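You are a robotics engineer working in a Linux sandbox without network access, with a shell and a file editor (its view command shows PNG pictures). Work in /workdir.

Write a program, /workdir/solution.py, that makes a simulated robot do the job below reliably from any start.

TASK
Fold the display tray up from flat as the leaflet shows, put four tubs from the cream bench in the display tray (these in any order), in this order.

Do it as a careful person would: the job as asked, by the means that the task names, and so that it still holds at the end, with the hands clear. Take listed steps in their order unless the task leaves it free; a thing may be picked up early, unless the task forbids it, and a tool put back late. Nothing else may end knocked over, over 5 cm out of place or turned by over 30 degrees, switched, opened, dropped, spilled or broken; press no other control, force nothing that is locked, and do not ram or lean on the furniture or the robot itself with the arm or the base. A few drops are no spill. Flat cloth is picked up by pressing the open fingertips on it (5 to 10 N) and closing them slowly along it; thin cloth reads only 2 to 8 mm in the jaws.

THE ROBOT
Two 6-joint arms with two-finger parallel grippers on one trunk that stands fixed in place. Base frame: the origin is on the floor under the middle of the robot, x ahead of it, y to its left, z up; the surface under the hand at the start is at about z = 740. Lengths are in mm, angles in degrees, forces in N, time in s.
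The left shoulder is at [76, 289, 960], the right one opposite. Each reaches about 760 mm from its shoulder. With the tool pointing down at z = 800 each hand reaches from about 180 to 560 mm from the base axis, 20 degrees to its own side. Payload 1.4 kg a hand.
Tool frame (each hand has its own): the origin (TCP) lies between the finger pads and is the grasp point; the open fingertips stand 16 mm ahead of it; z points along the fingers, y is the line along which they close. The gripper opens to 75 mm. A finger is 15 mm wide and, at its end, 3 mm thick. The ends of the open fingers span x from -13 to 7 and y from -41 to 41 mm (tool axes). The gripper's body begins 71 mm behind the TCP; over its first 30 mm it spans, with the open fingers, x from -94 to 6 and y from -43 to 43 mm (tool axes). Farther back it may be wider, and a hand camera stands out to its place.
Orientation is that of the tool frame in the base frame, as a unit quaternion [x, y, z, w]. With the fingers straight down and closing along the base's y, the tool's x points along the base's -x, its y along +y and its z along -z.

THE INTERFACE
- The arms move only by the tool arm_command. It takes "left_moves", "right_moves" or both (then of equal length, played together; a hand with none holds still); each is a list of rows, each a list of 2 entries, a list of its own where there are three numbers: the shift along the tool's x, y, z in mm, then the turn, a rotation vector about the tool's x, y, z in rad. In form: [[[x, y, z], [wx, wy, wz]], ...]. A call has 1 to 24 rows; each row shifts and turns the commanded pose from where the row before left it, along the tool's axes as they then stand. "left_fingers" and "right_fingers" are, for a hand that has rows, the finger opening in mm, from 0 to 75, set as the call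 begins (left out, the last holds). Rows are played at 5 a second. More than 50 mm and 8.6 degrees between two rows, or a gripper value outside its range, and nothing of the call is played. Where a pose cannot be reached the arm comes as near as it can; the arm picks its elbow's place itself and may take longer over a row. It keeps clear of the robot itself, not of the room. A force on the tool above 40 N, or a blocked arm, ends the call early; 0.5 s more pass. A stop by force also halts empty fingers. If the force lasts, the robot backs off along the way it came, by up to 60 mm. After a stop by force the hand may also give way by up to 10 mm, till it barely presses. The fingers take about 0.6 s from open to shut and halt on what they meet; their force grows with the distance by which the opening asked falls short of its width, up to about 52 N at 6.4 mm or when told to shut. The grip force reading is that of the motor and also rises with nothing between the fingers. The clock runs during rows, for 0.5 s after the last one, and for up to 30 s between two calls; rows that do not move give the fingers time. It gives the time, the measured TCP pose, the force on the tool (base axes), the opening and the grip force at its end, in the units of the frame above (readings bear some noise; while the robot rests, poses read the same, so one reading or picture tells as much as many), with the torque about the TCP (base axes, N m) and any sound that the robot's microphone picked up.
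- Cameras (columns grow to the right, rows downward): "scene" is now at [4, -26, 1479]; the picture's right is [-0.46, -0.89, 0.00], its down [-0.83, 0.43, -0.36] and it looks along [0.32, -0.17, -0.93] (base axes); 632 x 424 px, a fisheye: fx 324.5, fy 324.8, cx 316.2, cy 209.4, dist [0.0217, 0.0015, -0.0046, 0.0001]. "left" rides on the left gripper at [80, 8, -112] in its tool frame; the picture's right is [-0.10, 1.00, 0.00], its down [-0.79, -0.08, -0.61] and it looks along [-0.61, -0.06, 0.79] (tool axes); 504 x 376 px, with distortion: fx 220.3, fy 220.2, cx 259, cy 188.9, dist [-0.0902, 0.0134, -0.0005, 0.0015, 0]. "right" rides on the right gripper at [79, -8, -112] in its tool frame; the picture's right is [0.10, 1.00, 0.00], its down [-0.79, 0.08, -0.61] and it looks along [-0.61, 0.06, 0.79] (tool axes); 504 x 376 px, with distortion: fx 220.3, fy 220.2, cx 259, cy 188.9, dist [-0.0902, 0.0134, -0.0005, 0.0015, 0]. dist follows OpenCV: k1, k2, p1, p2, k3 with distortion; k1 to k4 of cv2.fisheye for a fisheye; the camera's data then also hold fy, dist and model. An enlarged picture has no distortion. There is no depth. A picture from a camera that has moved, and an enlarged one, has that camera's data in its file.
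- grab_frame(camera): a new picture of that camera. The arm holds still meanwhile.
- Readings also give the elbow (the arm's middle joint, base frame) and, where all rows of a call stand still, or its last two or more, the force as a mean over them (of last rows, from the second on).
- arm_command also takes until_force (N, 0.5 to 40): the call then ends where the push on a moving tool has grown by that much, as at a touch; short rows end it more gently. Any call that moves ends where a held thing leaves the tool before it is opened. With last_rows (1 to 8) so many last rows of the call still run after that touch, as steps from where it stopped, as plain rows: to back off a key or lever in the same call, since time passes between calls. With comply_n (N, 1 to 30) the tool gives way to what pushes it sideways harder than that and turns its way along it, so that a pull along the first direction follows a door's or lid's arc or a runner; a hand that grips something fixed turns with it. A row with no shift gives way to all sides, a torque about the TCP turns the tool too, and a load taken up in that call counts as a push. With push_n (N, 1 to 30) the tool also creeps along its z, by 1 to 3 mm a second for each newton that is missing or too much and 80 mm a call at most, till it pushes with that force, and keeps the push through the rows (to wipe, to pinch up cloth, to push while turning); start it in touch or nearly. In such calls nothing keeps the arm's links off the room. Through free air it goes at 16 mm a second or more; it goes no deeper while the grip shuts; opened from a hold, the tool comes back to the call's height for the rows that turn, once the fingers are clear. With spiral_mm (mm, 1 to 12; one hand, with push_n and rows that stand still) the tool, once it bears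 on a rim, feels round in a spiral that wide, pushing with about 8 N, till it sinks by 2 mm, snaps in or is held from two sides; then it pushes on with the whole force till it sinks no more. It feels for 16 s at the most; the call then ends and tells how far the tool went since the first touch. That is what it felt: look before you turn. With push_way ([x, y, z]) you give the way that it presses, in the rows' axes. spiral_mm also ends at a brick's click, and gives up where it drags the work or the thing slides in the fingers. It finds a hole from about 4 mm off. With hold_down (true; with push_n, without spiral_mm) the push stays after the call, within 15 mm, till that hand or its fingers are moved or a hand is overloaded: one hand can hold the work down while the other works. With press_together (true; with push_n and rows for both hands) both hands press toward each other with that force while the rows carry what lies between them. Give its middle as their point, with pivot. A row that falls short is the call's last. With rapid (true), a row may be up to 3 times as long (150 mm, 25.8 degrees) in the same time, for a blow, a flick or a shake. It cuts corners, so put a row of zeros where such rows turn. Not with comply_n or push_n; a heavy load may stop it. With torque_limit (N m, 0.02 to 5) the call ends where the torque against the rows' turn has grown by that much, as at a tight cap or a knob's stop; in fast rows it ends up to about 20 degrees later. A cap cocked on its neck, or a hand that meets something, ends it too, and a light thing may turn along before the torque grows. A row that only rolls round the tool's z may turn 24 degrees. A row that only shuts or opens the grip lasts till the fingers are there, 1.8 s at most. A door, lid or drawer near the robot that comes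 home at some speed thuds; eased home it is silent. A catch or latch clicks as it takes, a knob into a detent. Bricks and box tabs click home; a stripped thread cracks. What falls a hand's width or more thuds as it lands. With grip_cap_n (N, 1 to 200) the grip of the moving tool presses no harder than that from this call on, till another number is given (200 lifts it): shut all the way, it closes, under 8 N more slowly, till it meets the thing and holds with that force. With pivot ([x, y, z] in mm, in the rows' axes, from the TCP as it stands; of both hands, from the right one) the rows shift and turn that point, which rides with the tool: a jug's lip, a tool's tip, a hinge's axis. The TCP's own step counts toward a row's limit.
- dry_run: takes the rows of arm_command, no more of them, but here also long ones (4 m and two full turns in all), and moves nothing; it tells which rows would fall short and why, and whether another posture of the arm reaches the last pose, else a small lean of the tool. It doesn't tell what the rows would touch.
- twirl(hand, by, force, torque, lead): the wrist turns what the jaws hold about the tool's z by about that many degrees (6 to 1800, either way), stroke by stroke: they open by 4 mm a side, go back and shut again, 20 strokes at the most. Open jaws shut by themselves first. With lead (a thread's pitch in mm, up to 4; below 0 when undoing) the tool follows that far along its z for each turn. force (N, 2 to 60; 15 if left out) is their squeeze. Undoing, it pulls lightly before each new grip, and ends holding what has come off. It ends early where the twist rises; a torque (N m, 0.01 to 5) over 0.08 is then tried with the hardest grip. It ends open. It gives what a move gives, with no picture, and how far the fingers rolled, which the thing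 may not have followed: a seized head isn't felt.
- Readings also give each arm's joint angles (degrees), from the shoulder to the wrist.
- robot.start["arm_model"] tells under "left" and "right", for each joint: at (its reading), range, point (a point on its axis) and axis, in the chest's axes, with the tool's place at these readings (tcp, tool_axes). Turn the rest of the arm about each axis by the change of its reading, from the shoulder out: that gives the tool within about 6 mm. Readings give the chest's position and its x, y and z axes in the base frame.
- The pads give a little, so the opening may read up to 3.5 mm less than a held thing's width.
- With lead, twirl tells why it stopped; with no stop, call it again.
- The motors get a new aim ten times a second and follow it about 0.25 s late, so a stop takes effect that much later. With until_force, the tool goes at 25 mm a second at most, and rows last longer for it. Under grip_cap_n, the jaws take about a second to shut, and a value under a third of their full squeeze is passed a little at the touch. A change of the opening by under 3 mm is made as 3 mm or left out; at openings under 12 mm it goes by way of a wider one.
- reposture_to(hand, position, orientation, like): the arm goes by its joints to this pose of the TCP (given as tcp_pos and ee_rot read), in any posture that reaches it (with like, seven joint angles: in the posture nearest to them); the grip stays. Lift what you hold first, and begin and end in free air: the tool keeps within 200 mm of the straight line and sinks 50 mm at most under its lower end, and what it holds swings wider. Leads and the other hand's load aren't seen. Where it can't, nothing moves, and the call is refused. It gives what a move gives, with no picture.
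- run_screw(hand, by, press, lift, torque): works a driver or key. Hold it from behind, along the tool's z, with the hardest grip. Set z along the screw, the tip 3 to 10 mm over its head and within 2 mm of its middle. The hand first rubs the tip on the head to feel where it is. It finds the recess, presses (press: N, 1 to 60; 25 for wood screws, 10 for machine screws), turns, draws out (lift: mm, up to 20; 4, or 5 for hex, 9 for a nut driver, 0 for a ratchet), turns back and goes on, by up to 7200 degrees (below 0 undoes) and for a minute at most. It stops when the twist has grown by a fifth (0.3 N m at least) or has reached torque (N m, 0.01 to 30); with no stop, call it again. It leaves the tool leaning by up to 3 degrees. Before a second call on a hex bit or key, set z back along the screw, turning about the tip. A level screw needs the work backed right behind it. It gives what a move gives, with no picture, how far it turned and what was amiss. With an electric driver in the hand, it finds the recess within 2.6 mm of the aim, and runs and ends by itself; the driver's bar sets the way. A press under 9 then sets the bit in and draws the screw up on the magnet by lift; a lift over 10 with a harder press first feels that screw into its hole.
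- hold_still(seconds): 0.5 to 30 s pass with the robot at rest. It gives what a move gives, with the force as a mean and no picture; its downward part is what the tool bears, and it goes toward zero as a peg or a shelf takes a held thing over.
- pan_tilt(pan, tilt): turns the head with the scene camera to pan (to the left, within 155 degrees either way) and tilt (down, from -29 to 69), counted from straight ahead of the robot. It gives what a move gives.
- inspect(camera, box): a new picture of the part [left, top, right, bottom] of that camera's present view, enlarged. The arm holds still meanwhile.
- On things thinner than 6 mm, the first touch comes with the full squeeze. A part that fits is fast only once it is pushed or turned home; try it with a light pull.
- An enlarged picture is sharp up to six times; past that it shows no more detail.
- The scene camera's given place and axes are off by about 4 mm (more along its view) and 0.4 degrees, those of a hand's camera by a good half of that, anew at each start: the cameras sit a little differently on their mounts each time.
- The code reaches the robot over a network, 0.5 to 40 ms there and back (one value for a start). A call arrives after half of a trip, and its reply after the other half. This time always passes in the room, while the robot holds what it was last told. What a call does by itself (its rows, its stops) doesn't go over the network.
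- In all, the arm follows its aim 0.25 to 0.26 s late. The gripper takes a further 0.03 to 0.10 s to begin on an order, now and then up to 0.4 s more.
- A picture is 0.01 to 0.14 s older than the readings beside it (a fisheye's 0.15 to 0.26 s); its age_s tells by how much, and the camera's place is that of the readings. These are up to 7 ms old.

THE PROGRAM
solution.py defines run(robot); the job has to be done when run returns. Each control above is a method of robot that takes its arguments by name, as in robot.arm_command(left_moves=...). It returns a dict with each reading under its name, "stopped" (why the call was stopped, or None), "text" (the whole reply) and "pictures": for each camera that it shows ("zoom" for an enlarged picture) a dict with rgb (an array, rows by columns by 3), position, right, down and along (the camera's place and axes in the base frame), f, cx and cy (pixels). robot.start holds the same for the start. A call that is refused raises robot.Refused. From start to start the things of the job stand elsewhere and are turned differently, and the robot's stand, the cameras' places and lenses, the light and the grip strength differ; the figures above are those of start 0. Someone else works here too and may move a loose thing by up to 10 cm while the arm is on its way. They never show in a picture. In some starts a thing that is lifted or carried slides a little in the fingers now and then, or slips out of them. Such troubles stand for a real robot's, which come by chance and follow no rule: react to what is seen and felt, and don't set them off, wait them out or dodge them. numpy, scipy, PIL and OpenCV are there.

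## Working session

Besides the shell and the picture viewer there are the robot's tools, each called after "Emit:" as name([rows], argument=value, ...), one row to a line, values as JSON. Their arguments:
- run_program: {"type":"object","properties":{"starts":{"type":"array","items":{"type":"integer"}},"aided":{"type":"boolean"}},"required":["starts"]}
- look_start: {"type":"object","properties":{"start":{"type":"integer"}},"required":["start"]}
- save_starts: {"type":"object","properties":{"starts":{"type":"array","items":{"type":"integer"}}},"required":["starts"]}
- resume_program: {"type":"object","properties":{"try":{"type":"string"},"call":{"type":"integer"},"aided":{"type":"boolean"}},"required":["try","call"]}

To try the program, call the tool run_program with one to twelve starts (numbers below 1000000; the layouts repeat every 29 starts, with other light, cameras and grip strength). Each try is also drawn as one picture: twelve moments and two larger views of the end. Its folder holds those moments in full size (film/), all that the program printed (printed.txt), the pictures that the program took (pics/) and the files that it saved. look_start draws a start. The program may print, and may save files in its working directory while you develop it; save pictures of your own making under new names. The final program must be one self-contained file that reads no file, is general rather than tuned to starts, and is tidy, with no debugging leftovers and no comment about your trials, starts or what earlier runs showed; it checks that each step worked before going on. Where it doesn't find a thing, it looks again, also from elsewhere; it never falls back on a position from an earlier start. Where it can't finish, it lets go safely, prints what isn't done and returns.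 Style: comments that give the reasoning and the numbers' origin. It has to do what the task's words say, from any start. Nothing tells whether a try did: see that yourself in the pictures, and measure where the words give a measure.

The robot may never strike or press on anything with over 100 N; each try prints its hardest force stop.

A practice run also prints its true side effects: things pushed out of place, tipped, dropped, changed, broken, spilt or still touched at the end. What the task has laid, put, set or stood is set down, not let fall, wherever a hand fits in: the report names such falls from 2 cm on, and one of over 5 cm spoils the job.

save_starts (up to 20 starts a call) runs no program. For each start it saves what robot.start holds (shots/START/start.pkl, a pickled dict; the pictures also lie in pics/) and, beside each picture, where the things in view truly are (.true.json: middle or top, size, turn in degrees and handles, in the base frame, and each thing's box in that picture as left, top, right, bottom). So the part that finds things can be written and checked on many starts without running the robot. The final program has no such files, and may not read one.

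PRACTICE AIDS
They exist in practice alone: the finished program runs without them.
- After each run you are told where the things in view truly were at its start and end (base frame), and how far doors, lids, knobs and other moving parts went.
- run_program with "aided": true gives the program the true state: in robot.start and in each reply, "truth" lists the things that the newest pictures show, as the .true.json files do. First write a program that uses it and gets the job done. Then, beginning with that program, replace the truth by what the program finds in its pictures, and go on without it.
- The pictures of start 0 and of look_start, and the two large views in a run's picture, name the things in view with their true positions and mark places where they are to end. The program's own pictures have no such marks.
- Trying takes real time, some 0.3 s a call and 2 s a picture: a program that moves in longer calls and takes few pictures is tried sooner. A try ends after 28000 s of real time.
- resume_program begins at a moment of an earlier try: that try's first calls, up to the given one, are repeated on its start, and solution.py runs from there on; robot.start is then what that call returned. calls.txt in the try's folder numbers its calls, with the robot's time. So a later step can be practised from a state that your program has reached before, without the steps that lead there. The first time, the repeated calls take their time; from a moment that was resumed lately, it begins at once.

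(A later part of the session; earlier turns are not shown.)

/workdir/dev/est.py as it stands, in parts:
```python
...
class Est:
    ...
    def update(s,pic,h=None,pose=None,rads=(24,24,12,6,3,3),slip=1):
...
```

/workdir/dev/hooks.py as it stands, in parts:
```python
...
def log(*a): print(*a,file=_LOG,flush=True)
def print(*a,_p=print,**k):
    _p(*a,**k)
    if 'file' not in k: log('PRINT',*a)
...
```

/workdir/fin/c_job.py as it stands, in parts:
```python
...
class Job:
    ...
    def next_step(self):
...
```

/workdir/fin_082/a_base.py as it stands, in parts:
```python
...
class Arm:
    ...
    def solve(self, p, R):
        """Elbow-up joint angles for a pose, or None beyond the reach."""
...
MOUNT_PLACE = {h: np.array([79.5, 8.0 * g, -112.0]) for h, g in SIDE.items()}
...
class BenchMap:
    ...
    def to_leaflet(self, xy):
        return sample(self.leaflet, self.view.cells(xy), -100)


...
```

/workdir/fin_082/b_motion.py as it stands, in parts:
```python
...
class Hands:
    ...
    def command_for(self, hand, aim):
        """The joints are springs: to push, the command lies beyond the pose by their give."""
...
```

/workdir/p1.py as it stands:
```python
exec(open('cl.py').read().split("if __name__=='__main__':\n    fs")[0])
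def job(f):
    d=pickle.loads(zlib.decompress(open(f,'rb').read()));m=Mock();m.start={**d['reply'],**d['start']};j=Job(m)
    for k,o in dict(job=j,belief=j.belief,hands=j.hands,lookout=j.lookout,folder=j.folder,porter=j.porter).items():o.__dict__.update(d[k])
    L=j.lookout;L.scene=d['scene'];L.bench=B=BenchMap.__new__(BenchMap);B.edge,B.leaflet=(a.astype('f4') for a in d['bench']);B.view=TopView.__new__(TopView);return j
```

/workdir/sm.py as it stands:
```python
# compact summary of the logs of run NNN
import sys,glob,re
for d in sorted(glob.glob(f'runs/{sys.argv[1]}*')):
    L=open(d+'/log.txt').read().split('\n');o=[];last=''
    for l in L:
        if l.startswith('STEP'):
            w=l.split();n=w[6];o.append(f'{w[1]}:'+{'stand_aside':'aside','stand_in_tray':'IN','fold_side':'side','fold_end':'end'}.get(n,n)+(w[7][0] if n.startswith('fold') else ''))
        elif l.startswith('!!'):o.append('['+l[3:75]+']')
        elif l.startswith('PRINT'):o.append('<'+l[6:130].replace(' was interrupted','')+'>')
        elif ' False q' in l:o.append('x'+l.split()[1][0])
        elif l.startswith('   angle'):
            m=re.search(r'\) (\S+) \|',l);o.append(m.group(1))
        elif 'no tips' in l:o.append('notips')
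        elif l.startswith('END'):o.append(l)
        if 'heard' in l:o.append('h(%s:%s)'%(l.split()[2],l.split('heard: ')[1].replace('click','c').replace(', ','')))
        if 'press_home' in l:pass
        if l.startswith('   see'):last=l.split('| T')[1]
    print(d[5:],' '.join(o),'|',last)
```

```bash
cd /workdir; python3 sm.py 085 | sed 's/\[put_down stopped[^]]*\]//g' | cut -c1-700 | grep "30023\|30029\|30031\|30032\|30033"; grep -n -B5 -A1 "passed its limit" runs/085_start30032/log.txt | grep -v PRINT | cut -c1-170 | head -60
```

```text
085_start30023 7:calibrate 38:aside 50:aside 62:aside  77:drag 89:drag 101:drag 111:sider 86 84 80 155:sidel 90 88 80 199:swivel [park refused: row 1 steps farther than a row can; nothing moved []] <survey: refused: row 1 steps farther than a row can; nothing moved> [back_off stopped in row 2 (left hand): the force on the tool passed its ] [back_off stopped in row 3 (left hand): the force on the tool passed its ] [back_off stopped in row 2 (left hand): the force on the tool passed its ] 220:endr h(tuck:cc) h(tuck:cc) 293:endl h(tuck:cc) h(tuck:cc) 350:IN 364:IN 378:IN 392:IN  409:None <Done: the tray is folded and locked, and the four tubs stand in it.> END t 603 real 881 |  
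085_start30029 7:calibrate 38:aside 50:aside 62:aside 74:aside 86:drag [drag stopped in row 3 (left hand): the force on the tool passed its limi] <drag: stopped in row 3 (left hand): the force on the tool passed its limit at 40 N (the readings are from af> xs 101:drag 113:drag 124:sider 86 88 83 167:sidel 84 87 78 210:swivel 221:endr h(tuck:cc) 271:endl h(tuck:cc) 339:IN  356:IN  373:IN 387:IN 401:None <Done: the tray is folded and locked, and the four tubs stand in it.> END t 607 real 893 |  
085_start30031 7:calibrate 38:aside 50:aside 65:aside  80:aside 92:drag 104:drag 114:sider 84 85 82 157:sidel 82 84 78 200:swivel 211:endr <fold_end: the edge of the card does not come up> 247:endr h(tuck:cc) 298:endl h(tuck:cc) 349:IN 364:IN 378:IN 392:IN  409:None <Done: the tray is folded and locked, and the four tubs stand in it.> END t 611 real 933 |  
085_start30032 7:calibrate 38:aside 50:aside 62:aside  77:aside  92:drag 104:drag 114:sider [over_fold stopped in row 21 (left hand): the force on the tool passed it] <fold_side: stopped in row 21 (left hand): the force on the tool passed its limit at 40 N (the readings are f> 141:drag 150:sider [over_fold stopped in row 24 (right hand): the force on the tool passed i] <fold_side: stopped in row 24 (right hand): the force on the tool passed its limit at 44 N (the readings are > 169:drag 178:sider [over_fold stopped in row 24 (right hand): the force on the tool passed i] <fold_side: stopped in row 24 (right hand): the force on the tool passed its limit at 44 N (the readings are > 197:drag 206
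085_start30033 7:calibrate 38:aside 50:aside 62:aside 74:drag 86:drag 98:drag 108:sider [over_fold stopped in row 12 (left hand): the force on the tool passed it] <fold_side: stopped in row 12 (left hand): the force on the tool passed its limit at 40 N (the readings are f> 135:sider 86 86 84 170:sidel 84 83 82 213:swivel 224:endr h(tuck:cc) 274:endl h(tuck:cc) 324:IN  341:IN 355:IN  372:IN 389:IN 403:None <Done: the tray is folded and locked, and the four tubs stand in it.> END t 616 real 949 |  
119- 127   185 lift_edge   l [12.2 -8.6 -1.5] L [25 12] e [-23.7  12.4  25.4] F [ 2  0 27] w 0.0 38.5
120- 128   186 lift_edge   r [134.4  -1.2  76. ] L [13 13] e [ 4.5 -1.2 -1.9] F [-3  5 -1] w 59.8 0.0
121-   see right True q 0.73 m 1 [485.4  34.1] -1.4 [11  0  0  0  0  0  0  0  0  0  0  0] | T 
122- 131   188 over_fold   r [131.6   0.6  77.4] L [14 14] e [ 1.8  0.3 -0.4] F [ 0 -1 -2] w 0.0 38.0
123- 132   190 over_fold   r [140.5  -3.9  11.1] L [28 13] e [ 2.4 -3.7  1.2] F [1 0 1] w 0.0 37.7
124:!! over_fold stopped in row 21 (left hand): the force on the tool passed its limit at 40 N (the readings are from after the stop); the commanded pose is now the measu
125- 133   195 over_fold   r [111.6   0.5  15.7] L [17 14] e [0. 0. 0.] F [-1  6 -4] w 0.0 38.8
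126-   SNAP 2 !!over_fold 
128- 135   197 back_off    r [113.9  -2.2 125.2] L [19 14] e [-2.8  2.3  4.8] F [-1  0 -2] w 0.0 38.3
--
153- 155   227 pin         l [11.9 -6.4 -1.5] L [24 13] e [-24.2  15.1  25.1] F [ 3  1 28] w 0.0 0.0
154- 156   231 pin         r [147.3  -1.4 111.6] L [ 5 14] e [-2.6 -1.3  1.6] F [ 2 -5  0] w 59.8 0.1
155-   see right True q 0.72 m 2 [482.4  39.1] -0.0 [12 -2 -1  0  0  0  0  0  0  0  0  0] | T 
156- 159   233 over_fold   r [143.7   1.4 110.2] L [ 5 14] e [-3.8  0.4 -0.1] F [-1  2  0] w 0.0 34.3
157- 160   235 over_fold   r [140.7  -0.7   9.5] L [29 14] e [ 2.7 -0.6 -0.5] F [0 0 2] w 0.0 34.1
158:!! over_fold stopped in row 24 (right hand): the force on the tool passed its limit at 44 N (the readings are from after the stop); the commanded pose is now the meas
159- 161   241 over_fold   r [112.7  -0.8   4.2] L [14 15] e [0. 0. 0.] F [3 1 6] w 0.0 0.0
160-   SNAP 3 !!over_fold 
162- 163   243 back_off    r [115.4  -7.2 115.9] L [14 15] e [-2.1 -1.1 -4.1] F [ 0  0 -3] w 0.0 0.0
--
188- 183   273 pin         l [12.4 -8.5 -1.5] L [25 11] e [-23.6  10.9  24.4] F [ 3  0 28] w 0.0 0.1
189- 184   277 pin         r [150.7  -1.3 111.5] L [ 5 12] e [ 0.8 -1.2  1.5] F [ 4 -5  1] w 59.8 0.0
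190-   see right True q 0.71 m 2 [476.2  37.9] 0.3 [12 -3 -1  0  0  0  0  0  0  0  0  0] | T 
191- 187   279 over_fold   r [147.1   1.5 109.6] L [ 5 12] e [-0.9  0.2 -0.5] F [-1  4  0] w 0.0 38.9
192- 188   281 over_fold   r [136.8  -4.1   8.8] L [29 12] e [-1.3 -4.  -1. ] F [1 1 1] w 0.0 38.4
193:!! over_fold stopped in row 24 (right hand): the force on the tool passed its limit at 44 N (the readings are from after the stop); the commanded pose is now the meas
194- 189   287 over_fold   r [115.   -1.9   3.7] L [13 13] e [0. 0. 0.] F [4 1 6] w 0.0 0.7
195-   SNAP 4 !!over_fold 
197- 191   289 back_off    r [118.   -6.4 116.9] L [14 13] e [-1.5  0.1 -3. ] F [-2  0 -2] w 0.0 0.0
--
223- 211   319 pin         l [13.  -7.3 -0.6] L [25 10] e [-23.1  10.9  24.9] F [ 4  1 28] w 0.0 0.0
224- 212   323 pin         r [150.5  -0.1 112.2] L [ 5 11] e [ 0.6 -0.   2.2] F [ 2 -6 -1] w 60.5 0.1
225-   see right True q 0.70 m 2 [473.   37.3] 0.7 [13 -3 -1  0  0  0  0  0  0  0  0  0] | T 
226- 215   325 over_fold   r [146.9   3.  111.9] L [ 5 11] e [-1.5  1.9  1.8] F [ 2 -6 -1] w 0.0 38.5
227- 216   327 over_fold   r [140.1  -2.6  10.4] L [29 10] e [ 2.1 -2.5  0.5] F [1 0 2] w 0.0 38.8
228:!! over_fold stopped in row 18 (left hand): the force on the tool passed its limit at 40 N (the readings are from after the stop); the commanded pose is now the measu
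229- 217   331 over_fold   r [118.    0.8  23.9] L [20 12] e [0. 0. 0.] F [-1  6 -4] w 0.0 38.6
230-   SNAP 5 !!over_fold 
232- 219   334 back_off    r [120.7  -2.6 125.3] L [22 12] e [-3.4  0.9  4.8] F [-1  0 -3] w 0.0 38.5
```

```bash
cd /workdir; sed -n '/    def pinning/,/    def fold_ear/p' fin/c_job.py; awk '/^STEP 114 /,/^STEP 141 /' runs/085_start30032/log.txt | cut -c1-150 | head -22;  awk '/^STEP 206 /,/^STEP 2[5-9][0-9] /' runs/085_start30032/log.txt | cut -c1-150 | tail -n +16 | head -40
```

```text
    def pinning(side, press=21, outward=0):
        return side.aim((-10, 0, CARD + 1), -25, force=(outward, 0, -press))

    def pin(self, hand, side):
        hands, holder = self.hands, OTHER[hand]
        hands.swing({holder: side.aim((-10, 0, 95), -25)}, fingers={holder: 0})
        self.lookout.confirm_tray(holder)
        hands.move({holder: side.aim((-10, 0, 12), -25)})
        hands.move({holder: [self.pinning(side, 2), self.pinning(side)]}, step=6)
        height = side.place_of(hands.pose(holder))[2]
        if height > 12 or hands.reply[holder + "_ft_force"][2] < 14:
            raise Interrupted("the holding hand does not press on the base")
        self.belief.feel_height(holder, height, CARD - 3.3)  # the slanting fingers bend by 3.3 mm
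        hands.swing({hand: side.aim((150, 0, 110), 5)}, fingers={hand: 60})
        self.lookout.confirm_tray(hand)

    def unpin(self, hand, side):
        self.hands.move({OTHER[hand]: side.aim((-10, 0, 8), -25)}, step=8)
        self.hands.move({OTHER[hand]: side.aim((-20, 0, 100), -25)})

    def lift_edge(self, hand, side, name, crease, length, press, pull):
        """Nothing gets under flat card: a fingertip presses on its edge and lifts it by friction.

        The panel springs back to a third or so of that, which leaves a gap for the next stroke."""
        hands, edge = self.hands, crease + length

        def finger(place, force=None):
            return side.aim(place, 5, force=force, offset=30)

        for attempt in range(4):
            if length * np.sin(np.radians(self.belief.hinge(*name))) > 9:
                return
            if attempt == 3:
                raise Interrupted("the edge of the card does not come up")
            press = max(press, 6 + 2 * attempt)  # more grips better, but curls a flap that has creases
            hands.move({hand: [finger((edge + 5, 0, 70)), finger((edge + 5, 0, 12))]}, fingers={hand: 60})
            hands.move({hand: finger((edge + 3, 0, 1), (0, 0, -5))}, step=5)
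            level = side.place_of(hands.pose(hand), 30)[2]
            hands.move({hand: finger((edge - 1.5, 0, level), (-max(press, 10), 0, -7)),
                        OTHER[hand]: self.pinning(side, outward=press / 2)}, step=5)
            # The finger bends unseen by 0.6 mm per N, so the arc is laid from where it reads.
            touch = np.clip(side.place_of(hands.pose(hand), 30)[0], edge - 11, edge + 2)
            pivot = np.array([touch - length, 0, level])
            # Briskly, since the tip creeps across the 3 mm edge as long as it is loaded.
            hands.move({hand: [finger(pivot + length * toward(a),
                                      min(a / 12, 1) * pull * toward(a + 90) - press * toward(a))
                               for a in np.linspace(0, 56, 9)]}, step=16)
            hands.move({hand: finger(pivot + (length + 18) * toward(46)),
                        OTHER[hand]: self.pinning(side)}, step=12)
            hands.move({hand: side.aim((edge, 0, length + 30), 15)})
            self.belief.set_hinge(name, 15, spread=12)
            self.lookout.refit_tray(hand)

    def fold_side(self, hand):
        side = Side.facing(self.belief, hand)
        wall = ("wall", side.outward[1])
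        ears = {way: ("ear", side.outward[1], way * side.along[0]) for way in (1, -1)}
        if not self.stands(*wall):
            self.folded -= {wall, *ears.values()}
        self.begun.add(wall)
        self.pin(hand, side)
        for _ in range(3):
            if wall not in self.folded:
                self.lift_edge(hand, side, wall, WALL_CREASE, WALL, press=13, pull=6)
                self.over_fold(hand, side)
                for ear in ears.values():
                    self.belief.set_hinge(ear, -37, spread=8)
                self.check(wall, hand, expected=84, least=76)
        if wall not in self.folded:
            raise Interrupted("the long wall does not stay up")
        # The ears fold lightly, and a jolt on top of the full pressure would pass the 40 N limit.
        self.hands.move({OTHER[hand]: self.pinning(side, 14)}, step=6)
        for way, ear in 3 * list(ears.items()):
            if ear not in self.folded:
                self.fold_ear(hand, side, way)
                self.stand_wall(hand, side)
                self.check(ear, hand, expected=85, least=72)
        self.unpin(hand, side)

    def check(self, name, hand, expected, least):
        self.belief.set_hinge(name, expected)
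        angle = self.lookout.angle_of(name, hand, 30, 112)
        if angle is not None and angle > least:
            self.folded.add(name)

    def over_fold(self, hand, side):
        """A crease rests at 0.6 times (its peak less 15 degrees): 161 leave the wall upright."""
        hands, pivot, peak = self.hands, np.array([WALL_CREASE, 0, CARD / 2]), 161

        def at(angle, force):
            # The slanting fingers first scoop up the edge; from 80 degrees their tips push the face.
            scoop = WALL * toward(angle) - 15 * toward(60) + 6 * toward(-30)
            push = 37 * toward(angle) + 4 * toward(angle - 90)
            share = np.clip((angle - 55) / 25, 0, 1)
            return side.aim(pivot + scoop + (push - scoop) * share, 30, force=force * toward(angle + 90))

        hands.shut(hand)
        hands.move({hand: [side.aim((145, 0, 75), 30), side.aim((138, 0, 10), 30)]})
        # The crease takes 5.5 N here. From 144 degrees the ears meet the end flaps and have to
        # bend back, which takes up to 22 N.
        hands.move({hand: [at(25, 0), *(at(a, 5.5) for a in range(30, 141, 10)), at(148, 12), at(157, 22)]},
                   step=8)
        angle = 157
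        for _ in range(4):
            u, _, z = side.place_of(hands.pose(hand)) - pivot
            missing = peak - np.degrees(np.arctan2(z, u)) % 360
            if missing < 1.2:
                break
            angle += min(0.7 * missing, 4)
            hands.move({hand: at(angle, 22 + 1.1 * (angle - 157))}, step=4)
        hands.move({hand: [*(at(a, 0) for a in range(150, 79, -10)), side.aim((125, 0, 90), 30)]}, step=12)

    def fold_ear(self, hand, side, way):
STEP 114 t 163 real 212 fold_side right site [470.  30.]
 115   167 pin         l [ 8.1 -0.4 94.2] L [24 13] e [-1.9 -0.4 -0.7] F [ 2 -6  0] w 0.0 38.5
   see left True q 0.89 m 2 [486.2  34.8] -1.6  | T 
 118   169 pin         l [ 9.8 -3.8 12.5] L [24 13] e [-0.3 -3.6  0.5] F [ 0 -1  2] w 0.0 38.1
 119   172 pin         l [11.4 -8.7 -1.7] L [25 12] e [-24.5  12.1  25.2] F [ 2 -1 27] w 0.0 38.0
 120   175 pin         r [149.   -3.1 109.9] L [ 5 13] e [-0.9 -3.  -0. ] F [ 1 -4  0] w 59.8 0.0
   see right True q 0.72 m 2 [485.8  33.8] -1.5  | T 
 123   178 lift_edge   r [107.5  -4.2  16.5] L [ 4 13] e [ 2.8 -4.1  1.9] F [1 0 1] w 59.8 0.0
 124   179 lift_edge   r [105.8  -4.1   4.8] L [ 4 13] e [1.7 0.1 6.1] F [ 1 -5 14] w 59.8 0.1
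 125   182 lift_edge   r [93.6 -6.2  6.3] L [ 6 12] e [36.  -1.7 -3.1] F [ 8  3 11] w 60.8 3.9
 125   182 lift_edge   l [ 8.5 -7.4  0.8] L [25 12] e [-10.2  13.6  21.2] F [11  1 27] w 0.0 38.2
 126   184 lift_edge   r [38.2 -6.2 46.8] L [12 12] e [ 5.3 -0.8 -0.6] F [ 3 -4  0] w 59.8 0.1
 127   185 lift_edge   r [92.7 -0.4 51.9] L [ 5 13] e [ 1.2 -0.3 -0.7] F [-4  6 -2] w 59.8 0.1
 127   185 lift_edge   l [12.2 -8.6 -1.5] L [25 12] e [-23.7  12.4  25.4] F [ 2  0 27] w 0.0 38.5
 128   186 lift_edge   r [134.4  -1.2  76. ] L [13 13] e [ 4.5 -1.2 -1.9] F [-3  5 -1] w 59.8 0.0
   see right True q 0.73 m 1 [485.4  34.1] -1.4 [11  0  0  0  0  0  0  0  0  0  0  0] | T 
 131   188 over_fold   r [131.6   0.6  77.4] L [14 14] e [ 1.8  0.3 -0.4] F [ 0 -1 -2] w 0.0 38.0
 132   190 over_fold   r [140.5  -3.9  11.1] L [28 13] e [ 2.4 -3.7  1.2] F [1 0 1] w 0.0 37.7
!! over_fold stopped in row 21 (left hand): the force on the tool passed its limit at 40 N (the readings are from after the stop); the commanded pose 
 133   195 over_fold   r [111.6   0.5  15.7] L [17 14] e [0. 0. 0.] F [-1  6 -4] w 0.0 38.8
   SNAP 2 !!over_fold 
PRINT fold_side was interrupted: stopped in row 21 (left hand): the force on the tool passed its limit at 40 N (the readings are from after the stop);
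reposture right [-0.1  0.1 -0.7] None
reposture left [-0.1  0.  -0.6] None
   see scene True q 1.00 m 53 [470.3  44.7] 0.5 [17 -2 -1  0  0  0  0  0  0  0  0  0] | T 
   found [ 611.  -331.5] [360.6 389.5] [ 631.2 -212.2] [242.9 221.8] filled 0 | T  
STEP 225 t 341 real 469 fold_side right site [470.  30.]
 226   345 pin         l [11.3 -1.3 94. ] L [24 12] e [ 1.2 -1.2 -1. ] F [ 1 -6  0] w 0.0 0.1
   see left True q 0.86 m 1 [471.9  44.2] 0.4 [17 -2 -1  0  0  0  0  0  0  0  0  0] | T 
 229   347 pin         l [10.6 -5.1 11.6] L [24 11] e [ 0.4 -5.  -0.4] F [ 0 -1  2] w 0.0 0.1
 230   349 pin         l [12.1 -8.1  0.2] L [25 10] e [-24.   10.9  25.3] F [ 2  0 28] w 0.0 0.0
 231   353 pin         r [146.4  -2.3 110.1] L [ 5 12] e [-3.6 -2.3  0.2] F [ 1 -3  1] w 60.2 0.1
   see right True q 0.71 m 1 [471.1  42.8] 0.6 [16 -2 -1  0  0  0  0  0  0  0  0  0] | T 
 234   355 over_fold   r [144.1  -0.  110.2] L [ 5 12] e [-4.4 -0.4  0.2] F [ 1 -1  1] w 0.0 38.8
 235   357 over_fold   r [141.2  -3.3   7.9] L [29 11] e [ 3.1 -3.3 -2. ] F [0 0 1] w 0.0 38.3
 237   363 over_fold   r [52.6 -6.8 14.5] L [29 11] e [-2.9 11.8 18.5] F [12  1 26] w 0.0 38.7
 238   364 over_fold   r [51.6 -8.6  8.4] L [29 11] e [-9.  13.9 21.4] F [11  2 27] w 0.0 38.3
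 239   368 over_fold   r [125.3   0.1  91.1] L [29 12] e [0.3 0.1 1.1] F [-1  4 -2] w 0.0 38.4
   angle ('wall', np.int64(-1)) 88 | T 
 241   370 fold_side   l [10.1 -3.   5.2] L [25 11] e [-17.1   9.3  21.2] F [ 4 -3 16] w 0.0 0.0
 242   372 fold_ear    r [141.8  93.   10.7] L [19 12] e [ 0.5 -0.9  0.7] F [ 2 -9  2] w 0.0 38.8
 243   377 fold_ear    r [59.  54.1 13.3] L [ 7 16] e [-0.1 -0.1 -1. ] F [-4  8 -1] w 0.0 38.8
 244   380 fold_ear    r [38.7 77.7 95.9] L [ 9 25] e [-0.  -0.9 -0.1] F [-5  8  0] w 0.0 38.5
 245   382 stand_wall  r [118.9  -4.2  28.8] L [24 11] e [ 3.7 -4.1 -1.1] F [0 0 2] w 0.0 38.4
 246   383 stand_wall  r [80.5 -0.  34.3] L [26 12] e [ 5.1  0.7 -0.8] F [5 0 3] w 0.0 38.1
 247   385 stand_wall  r [134.2   1.5  99.5] L [24 13] e [-0.8  1.3 -0.4] F [ 0  0 -2] w 0.0 38.6
   angle ('ear', np.int64(-1), np.int64(1)) 89 | T 
 249   387 fold_ear    r [142.8 -98.4   8.2] L [19 -1] e [ 1.4 -4.3 -1.8] F [ 0 -2  1] w 0.0 38.2
 251   394 fold_ear    r [ 56.9 -53.8  16.6] L [ 7 21] e [-1.8  1.1  1. ] F [ 3 -4  2] w 0.0 38.7
 252   396 fold_ear    r [ 37.5 -72.1  96.9] L [10 20] e [-1.   1.2  0.9] F [-1  0 -2] w 0.0 38.6
 253   398 stand_wall  r [117.4  -1.1  29.3] L [24 12] e [ 2.3 -1.1 -0.7] F [ 1 -1  2] w 0.0 38.5
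 254   400 stand_wall  r [80.2 -0.1 34.8] L [26 12] e [ 4.8  0.6 -0.2] F [ 7 -4  3] w 0.0 38.8
 255   401 stand_wall  r [135.6   2.8 100.1] L [24 12] e [0.6 2.7 0.1] F [-1  0 -2] w 0.0 38.7
   angle ('ear', np.int64(-1), np.int64(-1)) 81 | T 
 257   403 unpin       l [ 7.  -0.8 10.7] L [25 12] e [-2.8 -0.7  2.7] F [ 0  2 -2] w 0.0 0.1
 258   404 unpin       l [ 19.1   2.5 100. ] L [25 13] e [-0.7  2.3  0. ] F [-1  0 -3] w 0.0 0.1
   see scene True q 0.96 m 3 [471.   44.1] 0.6 [87 81 89  0  0  0  0  0  0  0  0  0] | T 
   found [ 611.  -331.3] [360.5 389.6] [ 631.1 -212. ] [242.9 221.9] filled 0 | T  
STEP 261 t 408 real 577 fold_side left site [470.  30.]
```

View /workdir/runs/085_start30032/mont0.png

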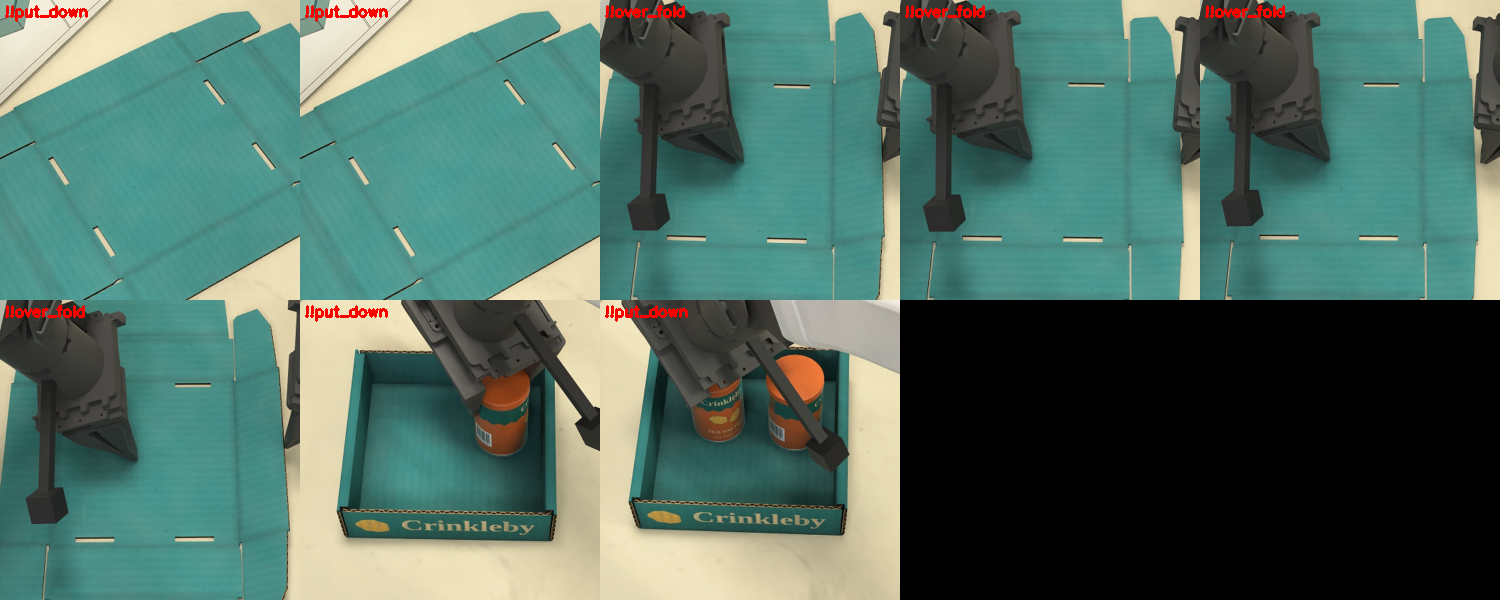

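```bash
cd /workdir; python3 - <<'E'
import glob,re
import numpy as np
rows=[]
for f in sorted(glob.glob('runs/077*/log.txt')+glob.glob('runs/08[25]*/log.txt')):
    L=open(f).read().split('\n')
    last=None;prev=None;nl=0
    for i,l in enumerate(L):
        if l.startswith('STEP'): nl=0;prev=None;step=l
        m=re.match(r'\s*see (\w+) True.*\] +-?[\d.]+ \[([^\]]*)\]',l)
        if m: last=[int(x) for x in m.group(2).split()]
        if re.match(r'\s*\d+\s+\d+ over_fold',l) and prev!='over_fold':
            nxt='\n'.join(L[i:i+5])
            z=re.match(r'.*?\[([^\]]*)\]',L[i+1]).group(1).split()
            cand=[a for a in (last[0],last[3]) if a<60]
            rows.append((max(cand),'FAIL' if '!! over_fold' in nxt else 'ok',float(z[0]),float(z[2]),f[5:19],nl//8))
        m=re.match(r'\s*\d+\s+\d+ (\w+)',l)
        if m:
            prev=m.group(1)
            nl+=prev=='lift_edge'
rows.sort()
print(' '.join(f"{r[0]}{'!' if r[1]=='FAIL' else ''}/{r[3]:.0f}/{r[5]}" for r in rows))
E
awk '/^STEP 108 /,/^STEP 135 /' runs/085_start30033/log.txt | cut -c1-150 | sed -n '8,22p'; awk '/^STEP 199 /,/^STEP 220 /' runs/085_start30023/log.txt | cut -c1-170; sed -n '/    def swivel/,/    def pinning/p' fin/c_job.py
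```

```text
 117   164 lift_edge   r [104.5  -6.6  13.5] L [ 5 -1] e [-0.3 -6.3 -0.9] F [0 0 2] w 59.8 0.0
 118   165 lift_edge   r [102.3  -3.7   3.5] L [ 5 -1] e [-0.4 -4.2  4.2] F [ 2 -3 14] w 59.8 0.1
 119   167 lift_edge   r [92.5 -4.6  4.7] L [ 5 -1] e [32.6 -7.  -0.1] F [14 -4  9] w 60.9 5.3
 119   167 lift_edge   l [ 6.2 -2.9  2.3] L [26 -1] e [-13.6   1.6  22.1] F [ 6 -1 19] w 0.0 37.3
 120   170 lift_edge   r [77.9 -6.1 37.2] L [ 3 -1] e [42.2 -8.8 -5.6] F [15 -2  4] w 60.9 6.6
 121   171 lift_edge   r [91.9 -2.1 49.3] L [ 5 -1] e [ 1.3 -2.  -1.4] F [-3  6 -2] w 59.8 0.2
 121   171 lift_edge   l [11.6 -2.9  1.1] L [25 -1] e [-24.7   2.9  27.5] F [ 0  1 22] w 0.0 37.2
 122   172 lift_edge   r [131.5   0.5  74.6] L [14  0] e [ 1.8  0.3 -3.3] F [-2  6 -2] w 59.8 0.0
   see right True q 0.65 m 3 [447.    1.6] 0.5 [20  0  0  0  0  0  0  0  0  0  0  0] | T 
 125   174 over_fold   r [130.    2.4  75.9] L [15  0] e [-0.1  1.3 -2.1] F [-1  3  0] w 0.0 41.1
 126   176 over_fold   r [138.   -3.    9.2] L [30 -1] e [-0.1 -2.8 -0.6] F [0 0 1] w 0.0 41.0
!! over_fold stopped in row 12 (left hand): the force on the tool passed its limit at 40 N (the readings are from after the stop); the commanded pose 
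 127   178 over_fold   r [113.1  -1.2  25.4] L [29  0] e [0. 0. 0.] F [ 1 -3  0] w 0.0 41.4
   SNAP 0 !!over_fold 
PRINT fold_side was interrupted: stopped in row 12 (left hand): the force on the tool passed its limit at 40 N (the readings are from after the stop);
STEP 199 t 301 real 428 swivel [430.  75.] -89.66260867471226 site [430.  75.]
 200   304 swivel      l [103.2 -77.9 108. ] L [ 9 19] e [ 2.2 -6.8 -0.5] F [ 0 -1  2] w 44.4 0.0
   see left True q 0.64 m 2 [433.2  79.2] -0.5 [88 82 84 87 80 88  0  0  0  0  0  0] | T 
 203   307 swivel      l [ 86.8 -43.1  25.4] L [10 20] e [ 0.5 -3.   0.4] F [ 1 -4  2] w 44.4 0.1
 204   310 swivel      l [ 85.5 -38.8  26.2] L [10 20] e [-0.8  1.1  1.3] F [1 1 1] w 2.4 21.7
 205   315 swivel      l [35.8 78.7 29.1] L [ 21 -10] e [ 0.8 -3.4  1.4] F [ 1 -6  1] w 2.4 21.1
 206   316 swivel      l [38.7 83.8 27.8] L [ 20 -11] e [ 0.8 -5.1  0. ] F [-1  5  0] w 43.8 0.0
 207   318 swivel      l [ 49.  151.6  82.7] L [23  1] e [-20.   60.3   5. ] F [ 1 -9 -3] w 43.8 0.0
!! park refused: row 1 steps farther than a row can; nothing moved []
 208   318 park        r [ 504.1 -201.4  226.9] L [0 0] e [-0.3 -2.5  2.9] F [0 1 0] w 0.0 38.8
 208   318 park        l [ 49.  151.6  82.7] L [23  1] e [-20.   60.3   5. ] F [ 1 -9 -3] w 43.8 0.0
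   SNAP 1 !!park 
PRINT survey was interrupted: refused: row 1 steps farther than a row can; nothing moved
!! back_off stopped in row 2 (left hand): the force on the tool passed its limit at 40 N (the readings are from after the stop); the commanded pose is now the measured on
 210   319 back_off    l [ 52.2 142.6  70.5] L [22 -1] e [0. 0. 0.] F [  2 -10  -3] w 59.7 0.1
   SNAP 2 !!back_off 
!! back_off stopped in row 3 (left hand): the force on the tool passed its limit at 40 N (the readings are from after the stop); the commanded pose is now the measured on
 212   320 back_off    l [ 60.1 140.2  57.5] L [21 -2] e [0. 0. 0.] F [ 2 -8 -4] w 59.7 0.0
   SNAP 3 !!back_off 
!! back_off stopped in row 2 (left hand): the force on the tool passed its limit at 40 N (the readings are from after the stop); the commanded pose is now the measured on
 214   321 back_off    l [ 63.6 139.9  50.7] L [21 -2] e [0. 0. 0.] F [-1  4 -1] w 59.7 0.1
   SNAP 4 !!back_off 
reposture right [ 0.  -0.1  0. ] None
reposture left [-3.1  0.5 -2.7] None
   see scene True q 0.87 m 5 [417.3  74.9] -88.0 [88 82 84 87 81 89  0  0  0  0  0  0] | T 
   found [ 341.1 -316.6] [404.  423.9] [304.3 422.6] [ 488.9 -343.3] filled 0 | T  
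STEP 220 t 327 real 466 fold_end right site [430.  75.]
    def swivel(self, site, turn):
        """Takes an upright long wall between the fingers and slides the tray to a new pose."""
        hands, belief = self.hands, self.belief

        def path(p, R, turn, count):
            centre = on_bench(belief.centre)
            return [Aim(centre + (on_bench(site) - centre) * u + rot_z(turn * u) @ (p - centre),
                        rot_z(turn * u) @ R) for u in np.linspace(0, 1, count)]

        def grasp(side, lean, back, along):
            return side.aim((WALL_CREASE + 5, along, 25), lean, back)

        def drawn_back(aim, distance):
            return Aim(aim.p - aim.R[:, 2] * distance, aim.R)

        def feasible(choice):
            hand, side, turn, *tilt = choice
            aims = path(*grasp(side, *tilt)[:2], turn, 16)
            return hands.reaches(hand, aims + [drawn_back(aims[0], 90), drawn_back(aims[-1], 55)], 4)

        # A quarter turn may go either way. Tilting the hand along the wall adds to its reach.
        turns = [turn, turn - 180 * np.sign(turn)] if abs(turn) > 60 else [turn]
        tilts = [(10, 20, -40), (8, 25, -45), (5, 30, -48), (2, 35, -50), (0, 42, -50)]
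        choices = [(hand, Side(belief, (0, sy, 0), SIDE[hand] * flip), way, *tilt)
                   for flip in (1, -1) for tilt in tilts for hand in HANDS for way in turns
                   for sy in (-1, 1) if ("wall", sy) in self.folded]
        choice = next(filter(feasible, choices), None)
        if choice is None:
            raise Interrupted("no hand can turn the tray from there")
        hand, side, turn, *tilt = choice
        hands.swing({hand: drawn_back(grasp(side, *tilt), 90)}, fingers={hand: 44})
        self.lookout.confirm_tray(hand)
        hands.move({hand: [drawn_back(grasp(side, *tilt), 30), grasp(side, *tilt)]}, step=15)
        hands.grip(hand, 0, force=20)
        if not 1 < hands.opening(hand) < 6:
            raise Interrupted("the fingers missed the wall")
        p, R = hands.pose(hand)
        aims = path(p + UP * 1.5, R, turn, int(max(abs(turn) / 4.5, norm(site - belief.centre) / 10)) + 3)
        try:
            hands.move({hand: aims})
        finally:
            p1, R1 = hands.pose(hand)
            belief.set_pose((p1 + R1 @ R.T @ (on_bench(belief.centre) - p))[:2],
                            belief.yaw + heading((R1 @ R.T)[:, 0]), 6)
        hands.grip(hand, 44)
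        hands.move({hand: drawn_back(Aim(aims[-1].p, R1), 55)}, step=15)

    # The other hand pins the base with its shut fingertips, leaning 25 degrees away so that
    # the wrists stay apart.

    @staticmethod
    def pinning(side, press=21, outward=0):Traceback (most recent call last):
  File "<stdin>", line 14, in <module>
TypeError: 'NoneType' object is not subscriptable
```

View /workdir/runs/085_start30023/mont0.png

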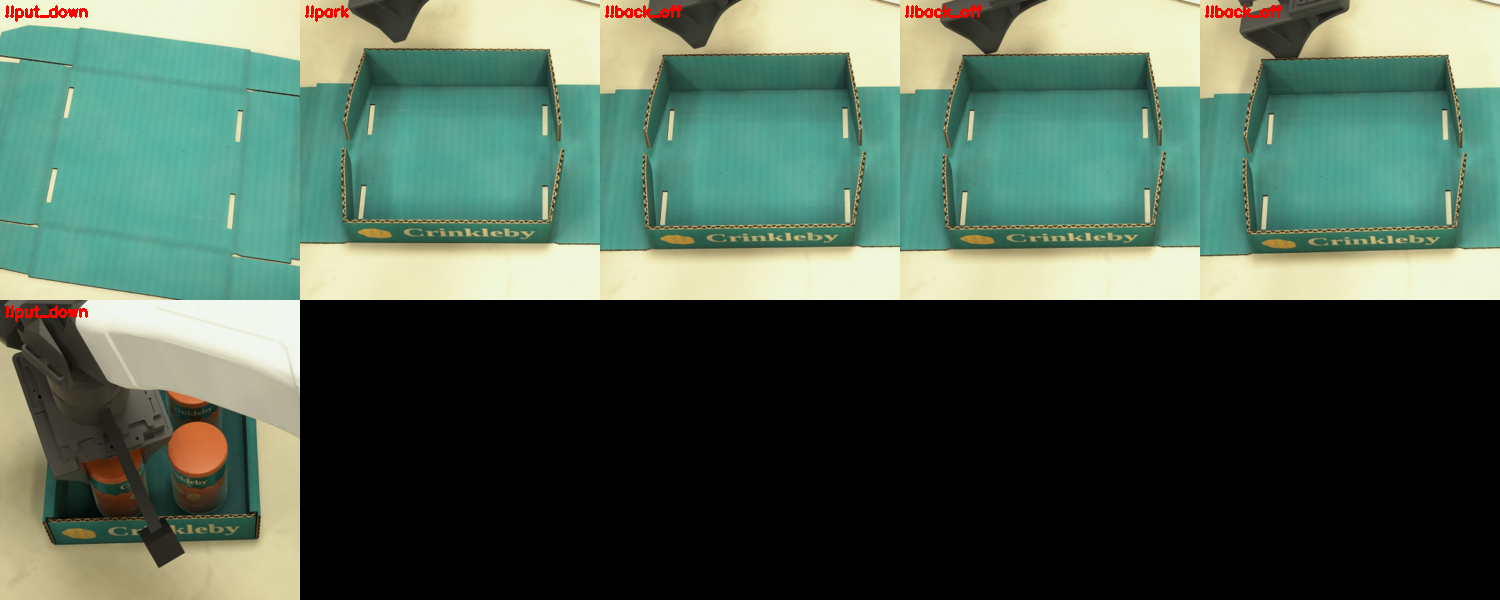

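```bash
cd /workdir; python3 - <<'E'
import glob,re
import numpy as np
rows=[]
for f in sorted(glob.glob('runs/077*/log.txt')+glob.glob('runs/08[25]*/log.txt')):
    L=open(f).read().split('\n')
    last=None;prev=None;nl=0
    for i,l in enumerate(L):
        if l.startswith('STEP'): nl=0;prev=None;step=l
        m=re.match(r'\s*see (\w+) True.*\] +-?[\d.]+ \[([^\]]*)\]',l)
        if m: last=[int(x) for x in m.group(2).split()]
        if re.match(r'\s*\d+\s+\d+ over_fold',l) and prev!='over_fold' and last:
            nxt='\n'.join(L[i:i+5])
            z=re.match(r'.*?\[([^\]]*)\]',L[i+1]).group(1).split()
            cand=[a for a in (last[0],last[3]) if a<60]
            rows.append((max(cand),'FAIL' if '!! over_fold' in nxt else 'ok',float(z[0]),float(z[2]),f[5:19],nl//8))
        m=re.match(r'\s*\d+\s+\d+ (\w+)',l)
        if m:
            prev=m.group(1)
            nl+=prev=='lift_edge'
rows.sort()
print(' '.join(f"{r[0]}{'!' if r[1]=='FAIL' else ''}/{r[3]:.0f}/{r[5]}" for r in rows))
E
grep -h "swivel" runs/08[25]*/log.txt | grep -v "^STEP" | awk 'NR%6==0' | cut -c11-110 | head -30
```

```text
11!/11/1 12!/9/0 12!/10/0 13!/10/0 16/8/0 19/10/1 19/7/1 20!/9/1 20/9/1 20/10/0 20/8/1 20/8/1 20/8/1 21/10/1 21/10/1 21/8/1 21/9/1 21/10/1 22/9/1 22/10/1 22/10/1 22/10/1 22/8/1 22/11/1 22/9/1 22/7/1 22/10/1 22/11/1 22/10/1 22/9/1 23/10/1 23/10/1 23/10/1 23/10/1 23/9/1 23/10/1 23/13/1 23/10/1 23/11/1 23/12/1 23/9/1 23/10/1 23/9/1 23/9/1 23/8/1 23/10/1 23/10/1 23/7/3 24/11/1 24/9/1 24/10/1 24/10/1 24/9/1 24/10/1 24/10/1 24/10/1 24/9/1 24/9/1 24/10/1 24/9/1 24/10/1 24/10/1 24/10/1 24/10/1 24/10/1 24/9/1 25/9/1 25/11/1 25/10/1 26/12/1 26/12/1 26/10/1 40/9/2
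 swivel      r [70.5 90.  75.1] L [30 -4] e [-1.2  3.8  1. ] F [-1  2 -2] w 44.5 0.1
 swivel      r [76.  85.1 76.4] L [30 -4] e [-0.6 -0.7  1.6] F [ 0  1 -4] w 44.5 0.0
 swivel      r [74.5 84.6 74.5] L [30 -4] e [-0.6 -0.3 -0.1] F [-2  8  0] w 44.2 0.0
 swivel      r [75.  85.3 73.4] L [30 -4] e [-0.8  0.2  0. ] F [ 0  0 -2] w 44.4 0.0
 swivel      r [76.4 86.9 76.3] L [30 -4] e [0.7 1.2 1.7] F [-3  9 -1] w 44.0 0.0
 swivel      r [75.1 88.6 71.8] L [30 -4] e [ 1.2  0.7 -0.8] F [-2  7  0] w 44.2 0.0
 swivel      r [77.2 87.  75.5] L [30 -4] e [ 0.4 -1.1  0.3] F [-4  8  0] w 44.5 0.1
 swivel      r [73.6 89.5 70.5] L [30 -5] e [-1.4  0.6 -2.2] F [ 0  1 -2] w 43.9 0.0
 swivel      r [75.7 83.3 78.5] L [30 -4] e [-2.   1.4  1.8] F [-1  2 -1] w 44.2 0.0
 swivel      r [74.5 86.7 73. ] L [30 -4] e [-0.5  0.4 -0.8] F [-3  8 -1] w 43.9 0.1
 swivel      l [ 47.4 123.4  78.3] L [23 -3] e [-7.7 31.   3.2] F [ 2 -8  0] w 44.4 0.0
 swivel      r [75.9 85.2 69.9] L [30 -4] e [-1.2  2.4 -2.2] F [ 0  0 -1] w 43.9 0.1
 swivel      l [ 49.  151.6  82.7] L [23  1] e [-20.   60.3   5. ] F [ 1 -9 -3] w 43.8 0.0
 swivel      r [75.4 83.2 73.4] L [30 -4] e [-0.4  0.2 -0.2] F [-2  4 -1] w 44.2 0.1
 swivel      r [76.7 83.  74.6] L [30 -5] e [ 1.5 -0.7 -0.2] F [-3  8 -1] w 43.6 0.2
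 swivel      r [79.4 85.  69.8] L [35 -2] e [-0.4  1.7 -1.8] F [ 0  2 -3] w 44.2 0.1
 swivel      l [72.4 76.4 75.6] L [27 -5] e [-1.7  0.4 -0.8] F [-1  2 -2] w 43.9 0.0
 swivel      r [71.8 89.  72.8] L [30 -5] e [-1.9  1.6 -0.3] F [-4  8  0] w 44.0 0.0
 swivel      l [66.2 89.9 75.6] L [25 -8] e [-0.7  0.1 -0.3] F [-1  0 -2] w 44.4 0.1
 swivel      l [72.1 92.3 76. ] L [25 -7] e [ 2.2  0.  -2.2] F [-2  5  0] w 43.8 0.1
 swivel      l [81.4 85.9 70.1] L [35 -1] e [ 1.2 -0.2 -0.6] F [ 1  1 -3] w 44.2 0.0
 swivel      r [75.1 86.9 73. ] L [30 -4] e [-0.3 -0.5 -0.8] F [-2  6 -2] w 43.8 0.0
 swivel      r [76.3 91.4 74.1] L [30 -5] e [ 1.9  1.3 -1.2] F [ 0  2 -2] w 44.1 0.0
 swivel      r [75.9 85.8 74.1] L [30 -4] e [ 0.  -0.5 -0.4] F [-1  2 -3] w 43.7 0.1
```

```bash
cd /workdir; python3 mk.py final >/dev/null; cat > q2.py <<'E'
exec(open('p1.py').read())
np.set_printoptions(precision=1,suppress=True,linewidth=150)
def choice_for(f):
    j=job(f);F,L,H,b=j.folder,j.lookout,j.hands,j.belief
    s,site,turn=j.next_step();got={}
    class Stop(Exception):pass
    def sw(aims,**k):
        fr=sys._getframe(1).f_locals;got.update(fr);raise Stop
    H.swing=sw
    try:s(site,turn)
    except Stop:pass
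    g=got;hand=g['hand'];aims=g['path'](*g['grasp'](g['side'],*g['tilt'])[:2],g['turn'],5)
    aims=[g['drawn_back'](aims[0],90)]+aims+[g['drawn_back'](aims[-1],55)]
    return j,hand,g,aims
if __name__=='__main__':
  for run in sorted(glob.glob('runs/08[25]_*')):
    S=[l.split() for l in open(run+'/log.txt') if l.startswith('STEP') and 'swivel' in l]
    j,hand,g,aims=choice_for(f'{run}/{S[0][1]}.state');H=j.hands;arm=H.arms[hand]
    a=aims[-1];c=H.command_for(hand,a);q=arm.solve(*c)
    cam=a.p+a.R@MOUNT_PLACE[hand];body=a.p+a.R@[-94,0,-100];wr=a.p+a.R@arm.wrist
    B=j.lookout.bench
    print(run[5:],hand[0],g['tilt'],round(g['turn']),'q',np.degrees(q),'cam',cam.round(),'leaf',B.to_leaflet(np.array([a.p[:2],cam[:2],body[:2],wr[:2]])).round())
E
python3 q2.py; sed -n '/^class BenchMap/,/^# ---/p' fin/a_base.py | head -40
```

```text
082_start30013 r [5, 30, -48] 88 q [ 21.2  60.6  49.   62.5  59.8 -68.5] cam [ 535. -198.  883.] leaf [133. 143. 120. 126.]
082_start30014 r [5, 30, -48] 87 q [ 20.4  62.8  44.8  64.4  59.2 -69.5] cam [ 545. -208.  883.] leaf [149. 111. 148. 125.]
082_start30015 r [5, 30, -48] 88 q [ 18.8  65.   40.9  68.7  59.  -66.2] cam [ 545. -208.  883.] leaf [144. 146. 136. 128.]
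082_start30016 r [5, 30, -48] 85 q [ 20.3  61.5  47.   61.2  58.7 -68.6] cam [ 545. -208.  883.] leaf [214. 212. 205. 200.]
082_start30017 r [5, 30, -48] 91 q [ 19.   63.7  43.3  65.   58.1 -68.2] cam [ 545. -208.  883.] leaf [236. 253. 219. 231.]
082_start30018 r [5, 30, -48] 88 q [ 20.4  63.   44.9  65.1  61.  -63. ] cam [ 545. -208.  883.] leaf [246. 251. 234. 236.]
082_start30019 r [5, 30, -48] 89 q [ 18.1  65.7  39.6  69.6  58.4 -69.4] cam [ 545. -208.  883.] leaf [177. 157. 170. 156.]
082_start30020 r [5, 30, -48] 85 q [ 21.2  62.1  45.5  63.   62.4 -69.6] cam [ 545. -208.  883.] leaf [250. 211. 248. 226.]
082_start30021 r [5, 30, -48] 90 q [ 18.9  64.1  42.3  65.4  58.7 -67.8] cam [ 545. -208.  883.] leaf [168. 226. 151. 174.]
082_start30022 r [5, 30, -48] 88 q [ 20.3  63.9  43.   67.6  60.8 -66.3] cam [ 545. -208.  883.] leaf [154. 139. 143. 136.]
082_start30023 l [10, 20, -40] -91 q [ 16.7  70.8  28.   81.4  66.6 -72.4] cam [550. 252. 906.] leaf [153. 190. 108. 134.]
082_start30024 r [5, 30, -48] 89 q [ 21.1  61.7  46.9  62.9  59.8 -65.8] cam [ 540. -203.  883.] leaf [128. 112. 125. 105.]
085_start30023 l [10, 20, -40] -90 q [ 16.8  71.2  27.2  81.8  66.6 -72.3] cam [550. 252. 906.] leaf [153. 191. 108. 134.]
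085_start30025 r [5, 30, -48] 88 q [ 18.9  63.   44.9  69.   59.2 -72.1] cam [ 535. -203.  883.] leaf [136. 139. 124. 126.]
085_start30026 r [5, 30, -48] 93 q [ 20.6  63.7  43.7  66.3  61.6 -65.3] cam [ 545. -208.  883.] leaf [142. 154. 134. 131.]
085_start30027 r [2, 35, -50] 88 q [ 17.4  64.4  43.2  58.1  56.3 -70.4] cam [ 568. -225.  869.] leaf [268. 289. 260. 275.]
085_start30028 l [8, 25, -45] -90 q [ 22.7  70.3  28.6  74.5  63.1 -66. ] cam [543. 194. 895.] leaf [151. 147. 130. 131.]
085_start30029 r [5, 30, -48] 91 q [ 20.   63.4  44.6  65.6  60.  -68.9] cam [ 545. -208.  883.] leaf [192. 201. 178. 184.]
085_start30030 l [8, 25, -45] -94 q [ 14.4  64.4  41.2  76.   62.6 -73.4] cam [543. 254. 895.] leaf [194. 242. 155. 190.]
085_start30031 l [8, 25, -45] -92 q [ 16.8  68.3  33.4  81.8  62.8 -71.2] cam [543. 234. 895.] leaf [162. 183. 131. 148.]
085_start30032 l [2, 35, -50] -91 q [ 13.   65.   42.4  64.1  53.9 -75.4] cam [568. 250. 869.] leaf [164.  83. 175. 121.]
085_start30033 r [5, 30, -48] 90 q [ 17.8  67.   37.5  73.6  59.2 -70.6] cam [ 545. -208.  883.] leaf [212. 208. 207. 192.]
085_start30034 r [5, 30, -48] 91 q [ 19.3  63.6  43.4  65.2  59.1 -67.6] cam [ 545. -208.  883.] leaf [153. 141. 147. 134.]
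085_start30035 r [5, 30, -48] 91 q [ 19.   60.6  49.9  65.1  58.8 -65.9] cam [ 535. -208.  883.] leaf [88. 91. 76. 75.]
class BenchMap:
    """How far each place is from the bench's edge, and from the leaflet that stands on it."""

    def __init__(self, view, blank):
        self.view = view
        rgb = cv2.GaussianBlur(view.rgb.astype("f4"), (0, 0), 1)
        things = cv2.dilate(blank | (orangeness(view.rgb) > 0.3), disc(4)) > 0
        # Most of a ring round the blank is bench. Shade and the lens darken it by up to a
        # quarter but keep its hue; the floor is darker still and the walls differ in hue.
        ring = (cv2.dilate(blank, disc(20)) > 0) & ~things
        ratio = rgb / np.median(rgb[ring], axis=0)
        level = ratio.mean(-1)
        alike = (level > 0.74) & (np.ptp(ratio, axis=-1) < 0.13 * level)
        alike = cv2.morphologyEx(alike.astype("u1"), cv2.MORPH_OPEN, disc(3))
        labels = cv2.connectedComponents(alike | things)[1]
        own = labels == np.bincount(labels[blank > 0]).argmax()
        # The bench is convex, which cuts off a part of the blank that overhangs its edge.
        hull = np.zeros_like(alike)
        fill_hull(hull, np.argwhere(own & (alike > 0))[:, ::-1])
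        bench = hull & cv2.morphologyEx(own.astype("u1"), cv2.MORPH_CLOSE, disc(6))
        # The leaflet stands beyond the blank. It shows by its teal drawings, some of them pale,
        # which lie within 60 mm of each other and have a margin of 30 mm round them.
        drawings = (tealness(view.rgb) > 0.03) & (cv2.dilate(blank, disc(6)) == 0)
        drawings &= view.places[..., 0] > view.places[blank > 0, 0].mean()
        drawings = cv2.morphologyEx(drawings.astype("u1"), cv2.MORPH_OPEN, disc(2))
        groups = cv2.connectedComponents(cv2.dilate(drawings, disc(8)))[1] * drawings
        leaflet = np.zeros_like(alike)
        if groups[view.teal].any():
            boldest = 1 + np.bincount(groups[view.teal])[1:].argmax()
            fill_hull(leaflet, np.argwhere(groups == boldest)[:, ::-1])
        self.leaflet = np.minimum(self.depth(1 - leaflet), 1000) - 30
        bench |= hull & (self.leaflet < 30)
        self.edge = self.depth(bench) - self.depth(1 - bench)

    def depth(self, mask):
        return cv2.distanceTransform(mask, cv2.DIST_L2, 5) * self.view.CELL

    def to_edge(self, xy):
        return sample(self.edge, self.view.cells(xy), -100)
```

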